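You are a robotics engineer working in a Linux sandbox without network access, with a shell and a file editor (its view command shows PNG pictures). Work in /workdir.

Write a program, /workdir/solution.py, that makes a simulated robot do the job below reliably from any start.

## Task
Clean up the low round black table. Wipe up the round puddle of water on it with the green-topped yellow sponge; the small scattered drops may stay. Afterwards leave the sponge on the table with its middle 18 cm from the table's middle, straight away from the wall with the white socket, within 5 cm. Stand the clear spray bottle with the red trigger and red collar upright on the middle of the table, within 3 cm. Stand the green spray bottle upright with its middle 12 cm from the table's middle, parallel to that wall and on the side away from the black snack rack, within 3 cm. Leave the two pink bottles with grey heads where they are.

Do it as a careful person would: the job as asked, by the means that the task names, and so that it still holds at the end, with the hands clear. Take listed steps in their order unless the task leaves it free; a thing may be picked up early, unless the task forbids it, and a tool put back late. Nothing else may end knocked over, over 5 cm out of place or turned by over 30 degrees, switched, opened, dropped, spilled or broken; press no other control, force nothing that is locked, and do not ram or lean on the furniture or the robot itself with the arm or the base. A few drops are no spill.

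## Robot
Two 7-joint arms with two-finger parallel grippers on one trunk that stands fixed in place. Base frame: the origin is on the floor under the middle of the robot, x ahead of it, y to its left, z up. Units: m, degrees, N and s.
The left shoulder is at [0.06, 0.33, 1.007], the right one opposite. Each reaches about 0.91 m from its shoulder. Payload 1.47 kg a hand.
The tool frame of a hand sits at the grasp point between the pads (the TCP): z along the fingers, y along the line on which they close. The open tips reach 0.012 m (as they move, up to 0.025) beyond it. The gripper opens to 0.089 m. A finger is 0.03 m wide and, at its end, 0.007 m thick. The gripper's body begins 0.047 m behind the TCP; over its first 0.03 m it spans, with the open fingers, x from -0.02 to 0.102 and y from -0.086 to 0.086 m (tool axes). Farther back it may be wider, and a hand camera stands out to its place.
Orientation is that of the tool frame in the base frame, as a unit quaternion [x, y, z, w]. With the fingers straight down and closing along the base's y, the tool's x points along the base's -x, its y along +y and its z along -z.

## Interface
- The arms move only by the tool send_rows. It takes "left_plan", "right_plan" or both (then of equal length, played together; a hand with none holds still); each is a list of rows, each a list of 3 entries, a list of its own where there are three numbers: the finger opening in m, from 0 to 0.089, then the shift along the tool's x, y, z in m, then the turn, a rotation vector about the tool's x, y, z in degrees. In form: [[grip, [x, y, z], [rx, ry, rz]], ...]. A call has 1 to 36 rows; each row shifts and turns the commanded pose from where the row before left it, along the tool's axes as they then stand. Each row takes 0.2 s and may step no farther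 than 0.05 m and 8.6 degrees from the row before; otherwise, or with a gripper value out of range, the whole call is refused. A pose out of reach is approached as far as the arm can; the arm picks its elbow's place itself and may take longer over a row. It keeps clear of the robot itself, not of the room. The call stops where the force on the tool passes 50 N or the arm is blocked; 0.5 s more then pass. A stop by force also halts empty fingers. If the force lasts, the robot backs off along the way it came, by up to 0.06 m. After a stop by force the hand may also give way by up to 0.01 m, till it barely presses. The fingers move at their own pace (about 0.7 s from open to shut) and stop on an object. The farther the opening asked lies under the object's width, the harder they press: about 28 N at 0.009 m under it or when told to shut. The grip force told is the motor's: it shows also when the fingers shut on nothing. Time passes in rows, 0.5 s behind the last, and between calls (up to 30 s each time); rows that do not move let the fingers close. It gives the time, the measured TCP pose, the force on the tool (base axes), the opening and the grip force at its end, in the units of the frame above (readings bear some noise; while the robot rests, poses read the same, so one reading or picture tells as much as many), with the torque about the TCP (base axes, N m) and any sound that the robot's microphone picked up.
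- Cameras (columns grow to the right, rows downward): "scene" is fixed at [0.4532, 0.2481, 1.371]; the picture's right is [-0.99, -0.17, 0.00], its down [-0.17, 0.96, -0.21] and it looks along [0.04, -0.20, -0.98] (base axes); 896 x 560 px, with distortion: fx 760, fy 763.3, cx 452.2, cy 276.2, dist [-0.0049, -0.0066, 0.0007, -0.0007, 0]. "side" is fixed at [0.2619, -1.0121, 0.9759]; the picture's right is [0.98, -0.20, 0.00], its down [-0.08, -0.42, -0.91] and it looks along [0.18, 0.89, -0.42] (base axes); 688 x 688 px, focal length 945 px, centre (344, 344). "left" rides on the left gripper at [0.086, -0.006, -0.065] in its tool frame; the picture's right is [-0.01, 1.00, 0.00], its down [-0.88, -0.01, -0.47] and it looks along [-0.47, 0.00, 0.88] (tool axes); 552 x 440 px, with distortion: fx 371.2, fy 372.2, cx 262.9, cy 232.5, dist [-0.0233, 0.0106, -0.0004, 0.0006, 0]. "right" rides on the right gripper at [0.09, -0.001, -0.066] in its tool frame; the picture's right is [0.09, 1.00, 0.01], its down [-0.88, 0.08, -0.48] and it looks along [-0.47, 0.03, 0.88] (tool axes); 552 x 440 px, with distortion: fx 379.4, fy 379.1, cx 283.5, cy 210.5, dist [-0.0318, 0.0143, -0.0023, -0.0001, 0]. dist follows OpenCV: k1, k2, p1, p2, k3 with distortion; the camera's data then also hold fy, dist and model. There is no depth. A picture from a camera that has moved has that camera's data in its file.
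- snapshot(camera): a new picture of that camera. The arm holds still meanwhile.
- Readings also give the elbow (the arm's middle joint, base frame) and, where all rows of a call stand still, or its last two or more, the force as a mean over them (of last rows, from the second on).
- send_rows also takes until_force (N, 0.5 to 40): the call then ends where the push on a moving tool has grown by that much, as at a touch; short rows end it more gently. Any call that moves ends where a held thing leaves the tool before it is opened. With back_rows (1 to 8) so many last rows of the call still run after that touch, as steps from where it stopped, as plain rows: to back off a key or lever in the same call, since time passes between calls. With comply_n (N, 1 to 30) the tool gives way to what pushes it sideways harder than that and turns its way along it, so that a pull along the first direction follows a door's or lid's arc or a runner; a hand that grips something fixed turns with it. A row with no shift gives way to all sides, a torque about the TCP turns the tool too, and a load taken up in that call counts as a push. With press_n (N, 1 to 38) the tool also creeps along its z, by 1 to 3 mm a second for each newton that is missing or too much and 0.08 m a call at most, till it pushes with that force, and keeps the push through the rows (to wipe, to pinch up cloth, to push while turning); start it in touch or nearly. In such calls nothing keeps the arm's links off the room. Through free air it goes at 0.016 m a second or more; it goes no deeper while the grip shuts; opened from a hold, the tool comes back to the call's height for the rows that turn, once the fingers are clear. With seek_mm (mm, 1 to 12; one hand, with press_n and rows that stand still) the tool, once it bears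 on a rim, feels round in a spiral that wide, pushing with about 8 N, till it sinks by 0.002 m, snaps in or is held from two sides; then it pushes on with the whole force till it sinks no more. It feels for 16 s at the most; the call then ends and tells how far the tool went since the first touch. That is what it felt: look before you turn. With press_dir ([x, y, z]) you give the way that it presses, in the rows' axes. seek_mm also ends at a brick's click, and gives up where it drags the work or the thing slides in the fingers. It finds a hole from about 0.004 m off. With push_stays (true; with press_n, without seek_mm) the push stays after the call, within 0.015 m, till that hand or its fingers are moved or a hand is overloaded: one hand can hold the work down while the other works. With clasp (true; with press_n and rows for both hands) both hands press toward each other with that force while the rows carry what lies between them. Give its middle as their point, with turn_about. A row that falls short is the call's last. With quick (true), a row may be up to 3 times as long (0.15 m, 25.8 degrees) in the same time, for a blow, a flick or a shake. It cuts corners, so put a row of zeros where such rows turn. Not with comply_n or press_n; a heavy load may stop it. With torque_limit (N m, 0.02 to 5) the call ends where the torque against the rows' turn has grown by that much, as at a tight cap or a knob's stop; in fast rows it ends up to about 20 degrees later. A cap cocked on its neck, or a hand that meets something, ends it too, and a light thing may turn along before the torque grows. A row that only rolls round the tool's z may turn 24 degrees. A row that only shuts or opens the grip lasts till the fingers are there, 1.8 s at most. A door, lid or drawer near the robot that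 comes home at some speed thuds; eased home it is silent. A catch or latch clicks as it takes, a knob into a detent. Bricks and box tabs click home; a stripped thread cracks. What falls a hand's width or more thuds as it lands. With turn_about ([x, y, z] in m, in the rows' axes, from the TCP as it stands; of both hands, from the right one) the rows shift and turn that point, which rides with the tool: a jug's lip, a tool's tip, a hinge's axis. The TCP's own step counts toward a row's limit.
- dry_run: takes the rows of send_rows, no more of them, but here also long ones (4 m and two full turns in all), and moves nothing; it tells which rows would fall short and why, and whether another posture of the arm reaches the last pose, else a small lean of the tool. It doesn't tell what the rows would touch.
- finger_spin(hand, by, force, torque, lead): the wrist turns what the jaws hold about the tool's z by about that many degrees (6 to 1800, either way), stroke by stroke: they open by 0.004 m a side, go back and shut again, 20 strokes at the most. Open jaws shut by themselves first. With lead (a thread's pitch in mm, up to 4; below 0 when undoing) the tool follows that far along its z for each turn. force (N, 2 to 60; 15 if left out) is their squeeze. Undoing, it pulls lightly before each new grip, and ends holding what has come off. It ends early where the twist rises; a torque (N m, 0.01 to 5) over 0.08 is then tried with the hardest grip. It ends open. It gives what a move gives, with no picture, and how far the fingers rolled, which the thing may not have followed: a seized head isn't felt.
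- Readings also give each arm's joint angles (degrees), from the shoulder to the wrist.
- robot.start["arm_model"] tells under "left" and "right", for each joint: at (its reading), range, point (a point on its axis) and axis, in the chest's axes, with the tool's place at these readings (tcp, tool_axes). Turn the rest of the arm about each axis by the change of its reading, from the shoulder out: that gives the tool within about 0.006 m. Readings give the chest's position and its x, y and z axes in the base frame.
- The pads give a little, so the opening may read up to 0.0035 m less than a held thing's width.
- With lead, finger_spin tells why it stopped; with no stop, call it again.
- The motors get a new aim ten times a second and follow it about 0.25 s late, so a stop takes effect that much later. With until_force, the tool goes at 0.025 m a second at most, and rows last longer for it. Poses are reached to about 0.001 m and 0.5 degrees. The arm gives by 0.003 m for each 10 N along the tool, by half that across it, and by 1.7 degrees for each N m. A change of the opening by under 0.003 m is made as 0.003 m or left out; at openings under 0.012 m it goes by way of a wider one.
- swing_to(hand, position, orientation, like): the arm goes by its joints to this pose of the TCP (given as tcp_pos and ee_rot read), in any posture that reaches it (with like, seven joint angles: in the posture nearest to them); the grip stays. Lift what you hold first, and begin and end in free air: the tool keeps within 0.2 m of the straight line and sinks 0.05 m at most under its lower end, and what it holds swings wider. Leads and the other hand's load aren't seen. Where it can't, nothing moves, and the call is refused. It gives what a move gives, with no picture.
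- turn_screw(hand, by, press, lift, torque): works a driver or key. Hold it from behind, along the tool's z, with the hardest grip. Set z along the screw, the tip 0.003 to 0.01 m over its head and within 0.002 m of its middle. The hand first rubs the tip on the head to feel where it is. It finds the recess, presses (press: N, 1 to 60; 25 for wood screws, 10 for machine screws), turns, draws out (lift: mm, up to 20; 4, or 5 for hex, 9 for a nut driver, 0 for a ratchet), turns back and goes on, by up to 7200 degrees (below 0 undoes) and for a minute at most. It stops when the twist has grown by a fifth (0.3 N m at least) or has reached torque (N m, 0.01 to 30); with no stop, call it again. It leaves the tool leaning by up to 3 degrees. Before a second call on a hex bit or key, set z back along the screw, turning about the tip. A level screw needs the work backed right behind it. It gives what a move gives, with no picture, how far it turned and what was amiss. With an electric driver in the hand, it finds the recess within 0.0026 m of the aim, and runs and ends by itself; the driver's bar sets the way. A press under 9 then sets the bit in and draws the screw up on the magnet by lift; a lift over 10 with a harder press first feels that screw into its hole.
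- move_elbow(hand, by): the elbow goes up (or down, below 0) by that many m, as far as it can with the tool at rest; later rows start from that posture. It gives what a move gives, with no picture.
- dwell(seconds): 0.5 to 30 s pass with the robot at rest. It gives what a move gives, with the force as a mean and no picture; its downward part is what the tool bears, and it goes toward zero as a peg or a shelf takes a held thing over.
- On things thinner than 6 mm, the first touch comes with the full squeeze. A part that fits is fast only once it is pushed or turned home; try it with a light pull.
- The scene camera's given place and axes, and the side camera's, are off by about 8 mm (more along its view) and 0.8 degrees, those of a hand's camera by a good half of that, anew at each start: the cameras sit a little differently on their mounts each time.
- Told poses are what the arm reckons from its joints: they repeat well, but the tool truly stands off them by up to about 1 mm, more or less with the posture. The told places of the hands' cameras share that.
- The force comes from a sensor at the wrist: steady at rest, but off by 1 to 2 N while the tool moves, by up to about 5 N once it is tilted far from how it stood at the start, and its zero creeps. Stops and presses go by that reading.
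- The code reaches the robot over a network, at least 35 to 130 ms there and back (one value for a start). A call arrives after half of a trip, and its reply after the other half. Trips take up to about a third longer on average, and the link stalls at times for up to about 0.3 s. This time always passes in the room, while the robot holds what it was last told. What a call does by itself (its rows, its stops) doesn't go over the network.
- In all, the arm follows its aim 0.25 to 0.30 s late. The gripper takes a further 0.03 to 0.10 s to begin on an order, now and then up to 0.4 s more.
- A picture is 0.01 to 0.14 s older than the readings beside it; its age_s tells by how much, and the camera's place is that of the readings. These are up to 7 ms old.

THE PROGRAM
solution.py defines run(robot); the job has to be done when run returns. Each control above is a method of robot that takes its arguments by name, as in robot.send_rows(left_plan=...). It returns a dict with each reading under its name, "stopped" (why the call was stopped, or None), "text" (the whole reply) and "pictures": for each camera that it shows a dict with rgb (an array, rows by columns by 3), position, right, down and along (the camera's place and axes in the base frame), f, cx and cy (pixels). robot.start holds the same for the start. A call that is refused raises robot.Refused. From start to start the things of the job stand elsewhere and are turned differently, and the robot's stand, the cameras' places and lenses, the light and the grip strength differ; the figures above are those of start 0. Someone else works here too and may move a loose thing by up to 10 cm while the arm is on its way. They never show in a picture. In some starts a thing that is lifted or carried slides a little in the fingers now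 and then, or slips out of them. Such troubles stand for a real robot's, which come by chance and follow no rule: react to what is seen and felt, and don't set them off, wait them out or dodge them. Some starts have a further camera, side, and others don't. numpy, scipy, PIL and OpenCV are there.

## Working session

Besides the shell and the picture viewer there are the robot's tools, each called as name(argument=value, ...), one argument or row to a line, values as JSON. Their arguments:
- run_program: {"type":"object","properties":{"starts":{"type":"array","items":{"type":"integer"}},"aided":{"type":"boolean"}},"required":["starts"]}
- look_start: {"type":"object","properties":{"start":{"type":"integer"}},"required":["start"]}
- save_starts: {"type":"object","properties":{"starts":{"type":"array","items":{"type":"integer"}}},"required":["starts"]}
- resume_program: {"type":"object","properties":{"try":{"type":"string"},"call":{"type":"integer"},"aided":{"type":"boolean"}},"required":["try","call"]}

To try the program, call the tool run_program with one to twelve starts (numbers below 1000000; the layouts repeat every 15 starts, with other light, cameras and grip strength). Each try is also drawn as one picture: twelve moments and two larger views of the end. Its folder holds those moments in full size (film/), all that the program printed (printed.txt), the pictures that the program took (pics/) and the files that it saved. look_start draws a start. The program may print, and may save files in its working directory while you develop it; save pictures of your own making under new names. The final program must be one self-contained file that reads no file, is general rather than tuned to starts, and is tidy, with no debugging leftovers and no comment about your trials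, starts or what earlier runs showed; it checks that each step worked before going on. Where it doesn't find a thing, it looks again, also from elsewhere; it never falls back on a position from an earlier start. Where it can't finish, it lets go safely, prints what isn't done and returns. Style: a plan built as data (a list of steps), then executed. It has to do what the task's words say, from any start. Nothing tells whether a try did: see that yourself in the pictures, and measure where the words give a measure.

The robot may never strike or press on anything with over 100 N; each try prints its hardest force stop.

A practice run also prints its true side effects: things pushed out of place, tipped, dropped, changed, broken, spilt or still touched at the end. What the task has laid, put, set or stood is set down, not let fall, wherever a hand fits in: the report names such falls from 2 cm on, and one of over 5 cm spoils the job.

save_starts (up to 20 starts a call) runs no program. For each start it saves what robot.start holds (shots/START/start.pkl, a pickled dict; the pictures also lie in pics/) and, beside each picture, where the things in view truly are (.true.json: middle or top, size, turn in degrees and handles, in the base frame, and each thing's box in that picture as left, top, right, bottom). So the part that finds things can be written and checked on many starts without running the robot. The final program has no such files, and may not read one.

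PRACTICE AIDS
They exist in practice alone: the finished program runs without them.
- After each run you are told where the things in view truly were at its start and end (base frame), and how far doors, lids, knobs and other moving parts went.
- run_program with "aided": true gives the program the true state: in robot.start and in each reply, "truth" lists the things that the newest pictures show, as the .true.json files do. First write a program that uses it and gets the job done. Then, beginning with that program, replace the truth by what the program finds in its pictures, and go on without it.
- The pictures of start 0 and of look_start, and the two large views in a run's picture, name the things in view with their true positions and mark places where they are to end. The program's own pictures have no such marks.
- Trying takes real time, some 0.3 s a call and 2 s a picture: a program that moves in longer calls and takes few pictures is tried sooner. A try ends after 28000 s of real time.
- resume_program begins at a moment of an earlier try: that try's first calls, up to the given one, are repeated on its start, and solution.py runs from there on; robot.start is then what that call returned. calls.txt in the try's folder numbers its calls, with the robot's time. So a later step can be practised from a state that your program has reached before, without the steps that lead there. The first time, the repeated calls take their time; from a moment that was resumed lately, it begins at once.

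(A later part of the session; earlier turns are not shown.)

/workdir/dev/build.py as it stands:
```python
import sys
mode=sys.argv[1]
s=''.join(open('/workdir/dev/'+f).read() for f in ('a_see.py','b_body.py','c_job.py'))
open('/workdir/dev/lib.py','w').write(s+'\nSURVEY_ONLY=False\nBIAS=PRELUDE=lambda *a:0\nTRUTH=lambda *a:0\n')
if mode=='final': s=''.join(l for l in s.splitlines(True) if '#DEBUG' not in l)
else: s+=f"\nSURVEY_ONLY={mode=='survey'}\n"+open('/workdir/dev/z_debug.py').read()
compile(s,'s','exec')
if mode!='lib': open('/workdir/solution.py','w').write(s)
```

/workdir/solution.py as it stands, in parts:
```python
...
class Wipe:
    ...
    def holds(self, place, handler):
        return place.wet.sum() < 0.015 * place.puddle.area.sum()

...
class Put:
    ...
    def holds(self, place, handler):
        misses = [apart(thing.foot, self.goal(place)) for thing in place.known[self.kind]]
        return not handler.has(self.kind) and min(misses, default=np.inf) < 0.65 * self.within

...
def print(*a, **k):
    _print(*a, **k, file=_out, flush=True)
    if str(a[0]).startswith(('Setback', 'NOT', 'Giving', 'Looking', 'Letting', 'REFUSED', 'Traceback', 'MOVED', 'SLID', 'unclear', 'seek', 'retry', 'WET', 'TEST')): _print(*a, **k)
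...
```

run_program(
  starts=[101,102,103,104,105,106],
)

```text
start 101: the program ran to its end; ended at 360 s after 243 calls; force stops 0; side effects: none; picture: runs/010_start101/film.png
truly, at the start (base frame, m): sponge middle [0.495, -0.164, 0.315]; round table top [0.56, 0.108, 0.299], turned -45.0 degrees; green spray bottle middle [0.303, 0.1, 0.37], turned -45.0 degrees; clear spray bottle middle [0.656, -0.118, 0.368], turned -41.0 degrees; pink-collared spray head middle [0.645, 0.334, 0.397], turned -45.0 degrees; pink bottle's nozzle middle [0.612, 0.368, 0.476], turned to 90.0 degrees (shut 0.0, open 90.0); trigger middle [0.619, 0.361, 0.444], turned to -0.0 degrees (shut 0.0, open 20.0); pink bottle's nozzle middle [0.753, 0.225, 0.476], turned to 90.0 degrees (shut 0.0, open 90.0); clear bottle's nozzle middle [0.614, -0.082, 0.476], turned to 90.0 degrees (shut 0.0, open 90.0); trigger middle [0.759, 0.218, 0.444], turned to -0.0 degrees (shut 0.0, open 20.0); trigger middle [0.621, -0.088, 0.444], turned to -0.0 degrees (shut 0.0, open 20.0); red-collared spray head middle [0.65, -0.112, 0.397], turned -41.0 degrees; pink spray bottle middle [0.651, 0.328, 0.368], turned -45.0 degrees; pink-collared spray head middle [0.786, 0.192, 0.397], turned -45.0 degrees; hooded spray head middle [0.298, 0.105, 0.402], turned -45.0 degrees; pink spray bottle middle [0.791, 0.186, 0.368], turned -45.0 degrees
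truly, at the end (base frame, m): sponge middle [0.435, -0.025, 0.315]; round table top [0.56, 0.108, 0.299], turned -45.0 degrees; green spray bottle middle [0.472, 0.188, 0.37], turned -45.0 degrees; clear spray bottle middle [0.558, 0.105, 0.368], turned 29.0 degrees; green bottle's nozzle middle [0.429, 0.231, 0.482], turned to 90.0 degrees (shut 0.0, open 90.0); pink bottle's nozzle middle [0.612, 0.368, 0.476], turned to 90.0 degrees (shut 0.0, open 90.0); trigger middle [0.436, 0.224, 0.447], turned to -0.0 degrees (shut 0.0, open 20.0)
truly, parts that move: pink bottle's nozzle turns from 0 (shut) to 90 (open) degrees: 90 at the start, 90 to 90 on the way, 90 at the end; trigger turns from 0 (shut) to 20 (open) degrees: -0 at the start, -0 to -0 on the way, -0 at the end; pink bottle's nozzle turns from 0 (shut) to 90 (open) degrees: 90 at the start, 90 to 90 on the way, 90 at the end; clear bottle's nozzle turns from 0 (shut) to 90 (open) degrees: 90 at the start, 90 to 90 on the way, 90 at the end; trigger turns from 0 (shut) to 20 (open) degrees: -0 at the start, -0 to -0 on the way, -0 at the end; trigger turns from 0 (shut) to 20 (open) degrees: -0 at the start, -0 to -0 on the way, -0 at the end; green bottle's nozzle turns from 0 (shut) to 90 (open) degrees: 90 at the start, 90 to 90 on the way, 90 at the end; trigger turns from 0 (shut) to 20 (open) degrees: -0 at the start, -0 to -0 on the way, -0 at the end
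TEST shifted green spray bottle [ 0.031 -0.03 ]
TEST shifted clear spray bottle [-0.03   0.014]
TEST shifted sponge [-0.064  0.011]
retry green spray bottle [0.302 0.099 0.298] [array([0.331, 0.071, 0.298])]
Looking again: the green spray bottle or a neighbour is not where it was seen.
TEST empty hand green spray bottle
Setback in 'wipe up the puddle with the sponge': the green spray bottle is not between the fingers.
Letting go: the green spray bottle is not between the fingers.
retry clear spray bottle [ 0.657 -0.118  0.298] [array([ 0.627, -0.103,  0.298])]
Looking again: the clear spray bottle or a neighbour is not where it was seen.

start 102: the program ran to its end; ended at 471 s after 305 calls; force stops 0; side effects: none; picture: runs/010_start102/film.png
truly, at the start (base frame, m): sponge middle [0.504, -0.194, 0.321]; round table top [0.584, 0.078, 0.305], turned -49.0 degrees; green spray bottle middle [0.33, 0.088, 0.376], turned -50.0 degrees; clear spray bottle middle [0.656, -0.171, 0.375], turned -43.0 degrees; clear bottle's nozzle middle [0.616, -0.133, 0.482], turned to 90.0 degrees (shut 0.0, open 90.0); red-collared spray head middle [0.65, -0.165, 0.403], turned -43.0 degrees; trigger middle [0.623, -0.139, 0.45], turned to -0.0 degrees (shut 0.0, open 20.0); hooded spray head middle [0.325, 0.094, 0.409], turned -50.0 degrees; green bottle's nozzle middle [0.291, 0.134, 0.488], turned to 90.0 degrees (shut 0.0, open 90.0); trigger middle [0.298, 0.126, 0.454], turned to -0.0 degrees (shut 0.0, open 20.0); pink bottle's nozzle middle [0.652, 0.335, 0.482], turned to 90.0 degrees (shut 0.0, open 90.0); pink-collared spray head middle [0.682, 0.299, 0.403], turned -49.0 degrees; trigger middle [0.658, 0.327, 0.45], turned to -0.0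 degrees (shut 0.0, open 20.0); pink bottle's nozzle middle [0.783, 0.184, 0.482], turned to 90.0 degrees (shut 0.0, open 90.0); trigger middle [0.789, 0.177, 0.45], turned to -0.0 degrees (shut 0.0, open 20.0); pink spray bottle middle [0.688, 0.293, 0.375], turned -49.0 degrees
truly, at the end (base frame, m): sponge middle [0.45, -0.048, 0.321]; round table top [0.584, 0.078, 0.305], turned -49.0 degrees; green spray bottle middle [0.502, 0.162, 0.376], turned -51.0 degrees; clear spray bottle middle [0.581, 0.074, 0.375], turned 27.0 degrees; green bottle's nozzle middle [0.464, 0.209, 0.488], turned to 90.0 degrees (shut 0.0, open 90.0); pink bottle's nozzle middle [0.652, 0.335, 0.482], turned to 90.0 degrees (shut 0.0, open 90.0); trigger middle [0.47, 0.201, 0.454], turned to -0.0 degrees (shut 0.0, open 20.0); trigger middle [0.658, 0.327, 0.45], turned to -0.0 degrees (shut 0.0, open 20.0)
truly, parts that move: clear bottle's nozzle turns from 0 (shut) to 90 (open) degrees: 90 at the start, 90 to 90 on the way, 90 at the end; trigger turns from 0 (shut) to 20 (open) degrees: -0 at the start, -0 to -0 on the way, -0 at the end; green bottle's nozzle turns from 0 (shut) to 90 (open) degrees: 90 at the start, 90 to 90 on the way, 90 at the end; trigger turns from 0 (shut) to 20 (open) degrees: -0 at the start, -0 to -0 on the way, -0 at the end; pink bottle's nozzle turns from 0 (shut) to 90 (open) degrees: 90 at the start, 90 to 90 on the way, 90 at the end; trigger turns from 0 (shut) to 20 (open) degrees: -0 at the start, -0 to -0 on the way, -0 at the end; pink bottle's nozzle turns from 0 (shut) to 90 (open) degrees: 90 at the start, 90 to 90 on the way, 90 at the end; trigger turns from 0 (shut) to 20 (open) degrees: -0 at the start, -0 to -0 on the way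, -0 at the end
TEST shifted green spray bottle [ 0.021 -0.032]
TEST shifted clear spray bottle [-0.067  0.047]
TEST shifted sponge [-0.054  0.053]
retry clear spray bottle [ 0.659 -0.172  0.305] [array([ 0.59 , -0.122,  0.305])]
Looking again: the clear spray bottle or a neighbour is not where it was seen.
TEST make_room sponge True
retry green spray bottle [0.331 0.088 0.305] [array([0.352, 0.057, 0.305])]
Looking again: the green spray bottle or a neighbour is not where it was seen.
TEST make_room sponge True
TEST empty hand sponge
Setback in 'wipe up the puddle with the sponge': the sponge is not between the fingers.
Letting go: the sponge is not between the fingers.

start 103: the program ran to its end; ended at 112 s after 71 calls; force stops 0; side effects: sponge was laid on the spill, not wiped over it; picture: runs/010_start103/film.png
truly, at the start (base frame, m): sponge middle [0.503, -0.15, 0.321]; round table top [0.57, 0.104, 0.305], turned -46.0 degrees; green spray bottle middle [0.299, 0.104, 0.376], turned -41.0 degrees; clear spray bottle middle [0.659, -0.139, 0.374], turned -48.0 degrees; red-collared spray head middle [0.654, -0.133, 0.403], turned -48.0 degrees; clear bottle's nozzle middle [0.622, -0.098, 0.482], turned to 90.0 degrees (shut 0.0, open 90.0); trigger middle [0.629, -0.105, 0.45], turned to -0.0 degrees (shut 0.0, open 20.0); pink-collared spray head middle [0.657, 0.33, 0.403], turned -46.0 degrees; trigger middle [0.631, 0.357, 0.45], turned to -0.0 degrees (shut 0.0, open 20.0); pink bottle's nozzle middle [0.764, 0.22, 0.482], turned to 90.0 degrees (shut 0.0, open 90.0); trigger middle [0.77, 0.213, 0.45], turned to -0.0 degrees (shut 0.0, open 20.0); pink spray bottle middle [0.663, 0.324, 0.374], turned -46.0 degrees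; hooded spray head middle [0.294, 0.109, 0.409], turned -41.0 degrees; pink-collared spray head middle [0.796, 0.186, 0.403], turned -46.0 degrees; green bottle's nozzle middle [0.254, 0.143, 0.488], turned to 90.0 degrees (shut 0.0, open 90.0); trigger middle [0.261, 0.137, 0.454], turned to -0.0 degrees (shut 0.0, open 20.0)
truly, at the end (base frame, m): sponge middle [0.503, -0.15, 0.321]; round table top [0.57, 0.104, 0.305], turned -46.0 degrees; green spray bottle middle [0.3, 0.065, 0.376], turned -41.0 degrees; clear spray bottle middle [0.661, -0.145, 0.374], turned -48.0 degrees; clear bottle's nozzle middle [0.624, -0.104, 0.482], turned to 90.0 degrees (shut 0.0, open 90.0); red-collared spray head middle [0.656, -0.138, 0.403], turned -48.0 degrees; trigger middle [0.631, -0.111, 0.45], turned to -0.0 degrees (shut 0.0, open 20.0); pink-collared spray head middle [0.796, 0.186, 0.403], turned -46.0 degrees; pink bottle's nozzle middle [0.764, 0.22, 0.482], turned to 90.0 degrees (shut 0.0, open 90.0); trigger middle [0.77, 0.213, 0.45], turned to -0.0 degrees (shut 0.0, open 20.0); pink spray bottle middle [0.802, 0.18, 0.374], turned -46.0 degrees; hooded spray head middle [0.295, 0.07, 0.409], turned -41.0 degrees; pink bottle's nozzle middle [0.624, 0.364, 0.482], turned to 90.0 degrees (shut 0.0, open 90.0)
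truly, parts that move: clear bottle's nozzle turns from 0 (shut) to 90 (open) degrees: 90 at the start, 90 to 90 on the way, 90 at the end; trigger turns from 0 (shut) to 20 (open) degrees: -0 at the start, -0 to -0 on the way, -0 at the end; trigger turns from 0 (shut) to 20 (open) degrees: -0 at the start, -0 to -0 on the way, -0 at the end; pink bottle's nozzle turns from 0 (shut) to 90 (open) degrees: 90 at the start, 90 to 90 on the way, 90 at the end; trigger turns from 0 (shut) to 20 (open) degrees: -0 at the start, -0 to -0 on the way, -0 at the end; green bottle's nozzle turns from 0 (shut) to 90 (open) degrees: 90 at the start, 90 to 90 on the way, 90 at the end; trigger turns from 0 (shut) to 20 (open) degrees: -0 at the start, -0 to -0 on the way, -0 at the end; pink bottle's nozzle turns from 0 (shut) to 90 (open) degrees: 90 at the start, 90 to 90 on the way, 90 at the end
TEST shifted green spray bottle [ 0.    -0.039]
Giving up: the right arm did not get there: stopped in row 7 (right hand): the held thing left the tool; the commanded pose is now the measured one.
Letting go: the clear spray bottle is not between the fingers.
NOT done: wipe up the puddle with the sponge.
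NOT done: leave the sponge 18 cm from the middle, away from the wall.
NOT done: stand the clear spray bottle on the middle.
NOT done: stand the green spray bottle 12 cm from the middle, away from the rack.

start 104: the program ran to its end; ended at 374 s after 250 calls; force stops 0; side effects: none; picture: runs/010_start104/film.png
truly, at the start (base frame, m): sponge middle [0.492, -0.137, 0.312]; round table top [0.555, 0.127, 0.295], turned -44.0 degrees; green spray bottle middle [0.293, 0.121, 0.366], turned -49.0 degrees; clear spray bottle middle [0.64, -0.106, 0.365], turned -44.0 degrees; pink-collared spray head middle [0.634, 0.355, 0.393], turned -44.0 degrees; pink bottle's nozzle middle [0.6, 0.388, 0.472], turned to 90.0 degrees (shut 0.0, open 90.0); trigger middle [0.607, 0.381, 0.44], turned to -0.0 degrees (shut 0.0, open 20.0); clear bottle's nozzle middle [0.6, -0.067, 0.472], turned to 90.0 degrees (shut 0.0, open 90.0); red-collared spray head middle [0.634, -0.1, 0.393], turned -44.0 degrees; trigger middle [0.751, 0.242, 0.44], turned to -0.0 degrees (shut 0.0, open 20.0); trigger middle [0.607, -0.074, 0.44], turned to -0.0 degrees (shut 0.0, open 20.0); pink-collared spray head middle [0.778, 0.216, 0.393], turned -44.0 degrees; pink spray bottle middle [0.639, 0.35, 0.365], turned -44.0 degrees; pink spray bottle middle [0.783, 0.211, 0.365], turned -44.0 degrees; hooded spray head middle [0.288, 0.127, 0.399], turned -49.0 degrees; green bottle's nozzle middle [0.253, 0.167, 0.478], turned to 90.0 degrees (shut 0.0, open 90.0)
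truly, at the end (base frame, m): sponge middle [0.43, -0.009, 0.312]; round table top [0.555, 0.127, 0.295], turned -44.0 degrees; green spray bottle middle [0.467, 0.205, 0.366], turned -30.0 degrees; clear spray bottle middle [0.555, 0.12, 0.365], turned 25.0 degrees; pink bottle's nozzle middle [0.6, 0.388, 0.472], turned to 90.0 degrees (shut 0.0, open 90.0); green bottle's nozzle middle [0.415, 0.235, 0.478], turned to 90.0 degrees (shut 0.0, open 90.0); trigger middle [0.607, 0.381, 0.44], turned to -0.0 degrees (shut 0.0, open 20.0); trigger middle [0.424, 0.23, 0.444], turned to -0.0 degrees (shut 0.0, open 20.0)
truly, parts that move: pink bottle's nozzle turns from 0 (shut) to 90 (open) degrees: 90 at the start, 90 to 90 on the way, 90 at the end; trigger turns from 0 (shut) to 20 (open) degrees: -0 at the start, -0 to -0 on the way, -0 at the end; clear bottle's nozzle turns from 0 (shut) to 90 (open) degrees: 90 at the start, 90 to 90 on the way, 90 at the end; trigger turns from 0 (shut) to 20 (open) degrees: -0 at the start, -0 to -0 on the way, -0 at the end; trigger turns from 0 (shut) to 20 (open) degrees: -0 at the start, -0 to -0 on the way, -0 at the end; green bottle's nozzle turns from 0 (shut) to 90 (open) degrees: 90 at the start, 90 to 90 on the way, 90 at the end; trigger turns from 0 (shut) to 20 (open) degrees: -0 at the start, -0 to -0 on the way, -0 at the end; pink bottle's nozzle turns from 0 (shut) to 90 (open) degrees: 90 at the start, 90 to 90 on the way, 90 at the end
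TEST shifted green spray bottle [ 0.04  -0.052]
TEST shifted clear spray bottle [-0.07   0.067]
TEST shifted sponge [ 0.079 -0.025]
retry green spray bottle [0.294 0.121 0.296] [array([0.333, 0.073, 0.296])]
Looking again: the green spray bottle or a neighbour is not where it was seen.
TEST empty hand green spray bottle
Setback in 'wipe up the puddle with the sponge': the green spray bottle is not between the fingers.
Letting go: the green spray bottle is not between the fingers.
retry clear spray bottle [ 0.642 -0.106  0.296] [array([ 0.57 , -0.038,  0.296])]
Looking again: the clear spray bottle or a neighbour is not where it was seen.

start 105: the program ran to its end; ended at 410 s after 289 calls; force stops 0; side effects: none; picture: runs/010_start105/film.png
truly, at the start (base frame, m): sponge middle [0.487, -0.095, 0.316]; round table top [0.563, 0.161, 0.3], turned -48.0 degrees; green spray bottle middle [0.31, 0.171, 0.371], turned -48.0 degrees; clear spray bottle middle [0.629, -0.07, 0.369], turned -53.0 degrees; clear bottle's nozzle middle [0.595, -0.026, 0.476], turned to 90.0 degrees (shut 0.0, open 90.0); red-collared spray head middle [0.624, -0.063, 0.398], turned -53.0 degrees; trigger middle [0.601, -0.034, 0.445], turned to -0.0 degrees (shut 0.0, open 20.0); hooded spray head middle [0.305, 0.177, 0.403], turned -48.0 degrees; green bottle's nozzle middle [0.27, 0.216, 0.483], turned to 90.0 degrees (shut 0.0, open 90.0); trigger middle [0.276, 0.209, 0.448], turned to -0.0 degrees (shut 0.0, open 20.0); pink bottle's nozzle middle [0.626, 0.418, 0.476], turned to 90.0 degrees (shut 0.0, open 90.0); pink-collared spray head middle [0.658, 0.383, 0.398], turned -48.0 degrees; trigger middle [0.633, 0.411, 0.445], turned to -0.0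 degrees (shut 0.0, open 20.0); pink bottle's nozzle middle [0.761, 0.27, 0.476], turned to 90.0 degrees (shut 0.0, open 90.0); pink spray bottle middle [0.663, 0.377, 0.369], turned -48.0 degrees; trigger middle [0.767, 0.262, 0.445], turned to -0.0 degrees (shut 0.0, open 20.0)
truly, at the end (base frame, m): sponge middle [0.43, 0.035, 0.316]; round table top [0.563, 0.161, 0.3], turned -48.0 degrees; green spray bottle middle [0.48, 0.246, 0.371], turned -48.0 degrees; clear spray bottle middle [0.562, 0.158, 0.369], turned 37.0 degrees; green bottle's nozzle middle [0.44, 0.29, 0.483], turned to 90.0 degrees (shut 0.0, open 90.0)
truly, parts that move: clear bottle's nozzle turns from 0 (shut) to 90 (open) degrees: 90 at the start, 90 to 90 on the way, 90 at the end; trigger turns from 0 (shut) to 20 (open) degrees: -0 at the start, -0 to -0 on the way, -0 at the end; green bottle's nozzle turns from 0 (shut) to 90 (open) degrees: 90 at the start, 90 to 90 on the way, 90 at the end; trigger turns from 0 (shut) to 20 (open) degrees: -0 at the start, -0 to -0 on the way, -0 at the end; pink bottle's nozzle turns from 0 (shut) to 90 (open) degrees: 90 at the start, 90 to 90 on the way, 90 at the end; trigger turns from 0 (shut) to 20 (open) degrees: -0 at the start, -0 to -0 on the way, -0 at the end; pink bottle's nozzle turns from 0 (shut) to 90 (open) degrees: 90 at the start, 90 to 90 on the way, 90 at the end; trigger turns from 0 (shut) to 20 (open) degrees: -0 at the start, -0 to -0 on the way, -0 at the end
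TEST shifted green spray bottle [ 0.041 -0.045]
TEST shifted clear spray bottle [-0.021  0.073]
TEST shifted sponge [0.087 0.003]
retry green spray bottle [0.31  0.171 0.3  ] [array([0.349, 0.127, 0.3  ])]
Looking again: the green spray bottle or a neighbour is not where it was seen.
TEST make_room sponge True
TEST empty hand sponge
Setback in 'wipe up the puddle with the sponge': the sponge is not between the fingers.
Letting go: the sponge is not between the fingers.
retry clear spray bottle [ 0.629 -0.072  0.3  ] [array([0.608, 0.005, 0.3  ])]
Looking again: the clear spray bottle or a neighbour is not where it was seen.

start 106: the program ran to its end; ended at 362 s after 243 calls; force stops 0; side effects: none; picture: runs/010_start106/film.png
truly, at the start (base frame, m): sponge middle [0.527, -0.204, 0.308]; round table top [0.566, 0.062, 0.291], turned -38.0 degrees; green spray bottle middle [0.305, 0.032, 0.362], turned -43.0 degrees; clear spray bottle middle [0.691, -0.166, 0.361], turned -39.0 degrees; pink bottle's nozzle middle [0.585, 0.326, 0.468], turned to 90.0 degrees (shut 0.0, open 90.0); pink-collared spray head middle [0.622, 0.297, 0.389], turned -38.0 degrees; trigger middle [0.593, 0.32, 0.436], turned to -0.0 degrees (shut 0.0, open 20.0); clear bottle's nozzle middle [0.649, -0.131, 0.468], turned to 90.0 degrees (shut 0.0, open 90.0); pink bottle's nozzle middle [0.742, 0.202, 0.468], turned to 90.0 degrees (shut 0.0, open 90.0); trigger middle [0.656, -0.137, 0.436], turned to -0.0 degrees (shut 0.0, open 20.0); trigger middle [0.75, 0.196, 0.436], turned to -0.0 degrees (shut 0.0, open 20.0); red-collared spray head middle [0.685, -0.16, 0.389], turned -39.0 degrees; pink spray bottle middle [0.628, 0.292, 0.361], turned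 -38.0 degrees; pink-collared spray head middle [0.779, 0.173, 0.389], turned -38.0 degrees; hooded spray head middle [0.3, 0.037, 0.395], turned -43.0 degrees; green bottle's nozzle middle [0.261, 0.072, 0.474], turned to 90.0 degrees (shut 0.0, open 90.0)
truly, at the end (base frame, m): sponge middle [0.457, -0.08, 0.308]; round table top [0.566, 0.062, 0.291], turned -38.0 degrees; green spray bottle middle [0.47, 0.136, 0.362], turned -44.0 degrees; clear spray bottle middle [0.564, 0.061, 0.361], turned 26.0 degrees; pink bottle's nozzle middle [0.585, 0.326, 0.468], turned to 90.0 degrees (shut 0.0, open 90.0); trigger middle [0.593, 0.32, 0.436], turned to -0.0 degrees (shut 0.0, open 20.0); green bottle's nozzle middle [0.427, 0.178, 0.474], turned to 90.0 degrees (shut 0.0, open 90.0); pink-collared spray head middle [0.622, 0.297, 0.389], turned -38.0 degrees
truly, parts that move: pink bottle's nozzle turns from 0 (shut) to 90 (open) degrees: 90 at the start, 90 to 90 on the way, 90 at the end; trigger turns from 0 (shut) to 20 (open) degrees: -0 at the start, -0 to -0 on the way, -0 at the end; clear bottle's nozzle turns from 0 (shut) to 90 (open) degrees: 90 at the start, 90 to 90 on the way, 90 at the end; pink bottle's nozzle turns from 0 (shut) to 90 (open) degrees: 90 at the start, 90 to 90 on the way, 90 at the end; trigger turns from 0 (shut) to 20 (open) degrees: -0 at the start, -0 to -0 on the way, -0 at the end; trigger turns from 0 (shut) to 20 (open) degrees: -0 at the start, -0 to -0 on the way, -0 at the end; green bottle's nozzle turns from 0 (shut) to 90 (open) degrees: 90 at the start, 90 to 90 on the way, 90 at the end; trigger turns from 0 (shut) to 20 (open) degrees: -0 at the start, -0 to -0 on the way, -0 at the end
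TEST shifted green spray bottle [-0.016  0.043]
TEST shifted clear spray bottle [0.032 0.037]
TEST shifted sponge [0.018 0.081]
retry sponge [ 0.526 -0.203  0.29 ] [array([ 0.544, -0.122,  0.29 ])]
Looking again: the sponge or a neighbour is not where it was seen.
TEST empty hand sponge
Setback in 'wipe up the puddle with the sponge': the sponge is not between the fingers.
Letting go: the sponge is not between the fingers.
retry clear spray bottle [ 0.691 -0.168  0.29 ] [array([ 0.722, -0.132,  0.29 ])]
Looking again: the clear spray bottle or a neighbour is not where it was seen.
retry green spray bottle [0.304 0.033 0.29 ] [array([0.288, 0.076, 0.29 ])]
Looking again: the green spray bottle or a neighbour is not where it was seen.
```

```bash
cd /workdir/runs && cut -c1-200 010_start103/trace.txt | tail -42
```

```text
contrast 0.62 2566 0.048
grasp left [  0.297   0.105   0.49  140.      0.   ] -> [  0.297   0.066   0.49  140.      0.   ] twist 0 cost -0.59 fails 0
  #28 t53.8 l n16 [0.3   0.105 0.604] F [0.0, -0.3, 0.1] w 0.08 0.1 j [  38   47   14  125  129  -14 -121] 
  #31 t56.2 l n6 [0.298 0.106 0.55 ] F [0.2, -0.2, 0.1] w 0.08 0.0 j [  46   56    6  119  136   -7 -127] 
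  #34 t60.5 l n15 [0.296 0.105 0.49 ] F [0.2, -0.2, -0.1] w 0.08 0.0 j [  51   66    2  112  134   -2 -124] 
last look [-0.0011  0.001   0.    ] 1.0
  #36 t64.2 l n9 [0.296 0.105 0.491] F [0.2, -0.3, 0.0] w 0.0288 0.2 j [  51   66    2  112  134   -2 -124] 
  #37 t65.6 l n3 [0.296 0.105 0.491] F [0.3, -0.1, 0.0] w 0.0248 21.2 j [  51   66    2  112  134   -2 -124] 
  #38 t67.6 l n7 [0.297 0.106 0.53 ] F [0.3, -0.6, -0.9] w 0.0248 21.1 j [  49   59    4  118  132   -5 -123] 
  #42 t70.0 l n6 [0.297 0.066 0.53 ] F [0.4, 0.0, -1.2] w 0.0248 21.3 j [  46   61   10  112  130  -12 -120] 
  #44 t75.1 l n28 [0.297 0.066 0.49 ] F [0.1, -0.3, 0.1] w 0.0248 20.3 j [  49   68    8  107  128   -9 -118] ['stopped in row 22 (left hand): the force on the tool changed by as much as was a']
  #45 t76.1 l n9 [0.297 0.066 0.49 ] F [0.0, -0.3, -0.2] w 0.0248 20.9 j [  49   68    8  107  128   -9 -117] ['stopped in row 2 (left hand): the force on the tool changed by as much as was as']
  #46 t77.5 l n3 [0.297 0.066 0.49 ] F [0.5, -0.3, 0.0] w 0.0329 0.1 j [  50   68    8  106  128  -10 -117] 
  #47 t79.1 l n3 [0.297 0.066 0.49 ] F [0.6, -0.3, 0.0] w 0.0796 0.1 j [  50   68    8  106  128  -10 -117] 
  #48 t80.9 l n6 [0.297 0.066 0.54 ] F [0.4, -0.2, 0.0] w 0.0796 0.1 j [  45   60   12  113  127  -13 -117] 
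  #49 t82.3 l n4 [0.298 0.067 0.606] F [0.4, -0.2, -0.1] w 0.0796 0.1 j [  36   50   22  120  126  -20 -119] 
TEST shifted green spray bottle [ 0.    -0.039]
grasp right [  0.658  -0.138   0.487 -48.     20.   ] -> [ 0.704 -0.133  0.487 -3.    20.   ] twist -180 cost 0.52 fails 0
  #54 t87.5 l n17 [0.283 0.598 0.646] F [0.3, -0.2, -0.1] w 0.0796 0.1 j [-25  33 -14 144  61   8 -48] 
  #55 t91.1 r n15 [ 0.658 -0.138  0.606] F [-0.2, -0.2, -0.4] w 0.08 0.0 j [ 36  65 -18  87  -8  25 -96] 
  #58 t93.8 r n6 [ 0.658 -0.138  0.546] F [-0.3, 0.1, -0.4] w 0.08 0.1 j [ 36  75 -17  79  -8  23 -93] 
  #61 t98.3 r n15 [ 0.658 -0.138  0.487] F [-0.1, 0.0, -0.3] w 0.08 0.1 j [ 34  86 -17  68  -7  23 -93] 
last look [ 0.0005 -0.0005  0.    ] 0.0
  #63 t102.0 r n9 [ 0.658 -0.138  0.487] F [0.2, -0.1, -0.3] w 0.0232 0.0 j [ 34  86 -17  68  -7  23 -93] 
  #64 t103.4 r n3 [ 0.658 -0.138  0.487] F [0.2, -0.2, -0.3] w 0.0184 20.8 j [ 34  86 -17  68  -7  24 -93] 
  #65 t105.1 r n7 [ 0.658 -0.138  0.527] F [0.0, 0.0, -0.5] w 0.0 16.0 j [ 35  78 -17  76  -8  23 -93] ['stopped in row 7 (right hand): the held thing left the tool; the commanded pose ']
Giving up: the right arm did not get there: stopped in row 7 (right hand): the held thing left the tool; the commanded pose is now the measured one.
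Letting go: the clear spray bottle is not between the fingers.
  #66 t106.7 r n3 [ 0.658 -0.138  0.526] F [-0.2, 0.0, -0.5] w 0.0269 0.1 j [ 35  78 -17  76  -8  23 -93] 
  #67 t108.3 r n3 [ 0.658 -0.138  0.526] F [-0.5, -0.1, -0.6] w 0.08 0.1 j [ 35  78 -17  76  -8  23 -93] 
  #68 t110.3 r n7 [ 0.658 -0.138  0.577] F [-0.1, 0.0, 0.0] w 0.0796 0.0 j [ 35  69 -17  83  -9  24 -94] 
  #69 t111.5 r n3 [ 0.658 -0.138  0.605] F [-0.6, -0.2, -0.2] w 0.0796 0.1 j [ 36  65 -17  86 -10  25 -95] 
NOT done: wipe up the puddle with the sponge.
NOT done: leave the sponge 18 cm from the middle, away from the wall.
NOT done: stand the clear spray bottle on the middle.
NOT done: stand the green spray bottle 12 cm from the middle, away from the rack.
END cpu 19 table (array([0.5683, 0.1024, 0.3053]), 0.3502) wall (44.0, 1.6005404158495367, ({1: 0.008134805345729227, -1: 0.7859064012910166}, {1: 1621, -1: 3618})) side -1
END sponge [ 0.503 -0.151  0.305] 21 1.022
END clear spray bottle [ 0.664 -0.149  0.305] 132 1.002
END green spray bottle [0.3   0.064 0.305] 139 0.998
END pink bottle [0.803 0.179 0.305] 135 1.003
END pink bottle [0.663 0.323 0.305] 135 0.998
```

View /workdir/runs/010_start103/film.png

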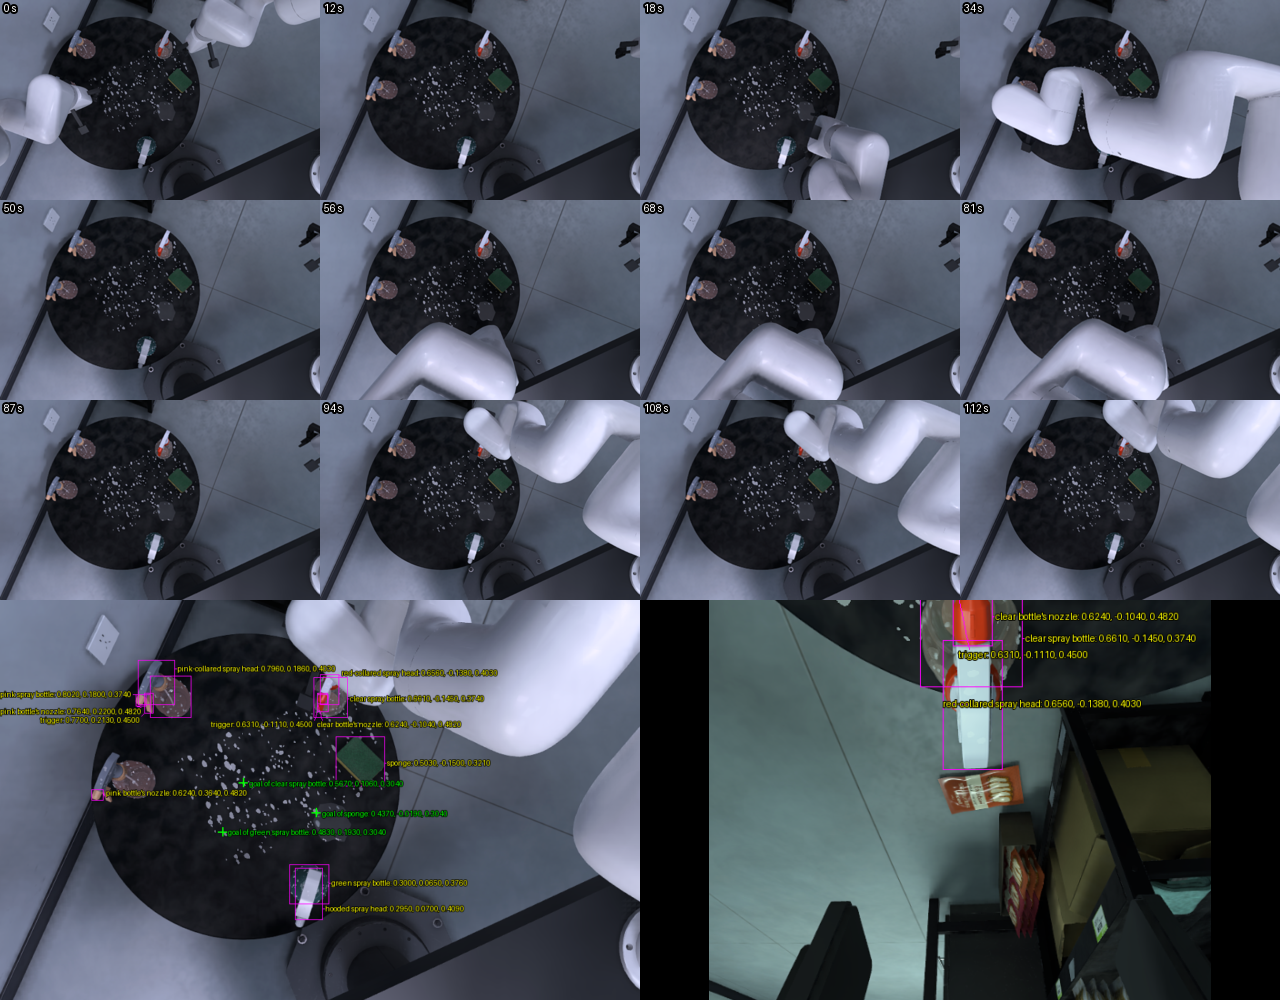

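```bash
cd /workdir/dev && python3 build.py debug && python3 -m py_compile ../solution.py && cat > score.py <<'E'
"""Misses of the three things against the goals, from the true places that a try's folder holds."""
import sys,glob,os
for d in sorted(glob.glob(f'/workdir/runs/{sys.argv[1]}_*')): print(d, os.listdir(d)); break
E
python3 score.py 010; cat ../runs/010_start104/printed.txt | head -5; tail -3 ../runs/010_start104/calls.txt
```

```text
/workdir/runs/010_start101 ['film', 'calls.txt', 'solution.py', 'trace.txt', 'printed.txt', 'pics', 'log.pkl', 'film.png']
TEST shifted green spray bottle [ 0.04  -0.052]
TEST shifted clear spray bottle [-0.07   0.067]
TEST shifted sponge [ 0.079 -0.025]
retry green spray bottle [0.294 0.121 0.296] [array([0.333, 0.073, 0.296])]
Looking again: the green spray bottle or a neighbour is not where it was seen.
248 370.8 s dry_run
249 374.2 s send_rows
250 374.3 s snapshot
```

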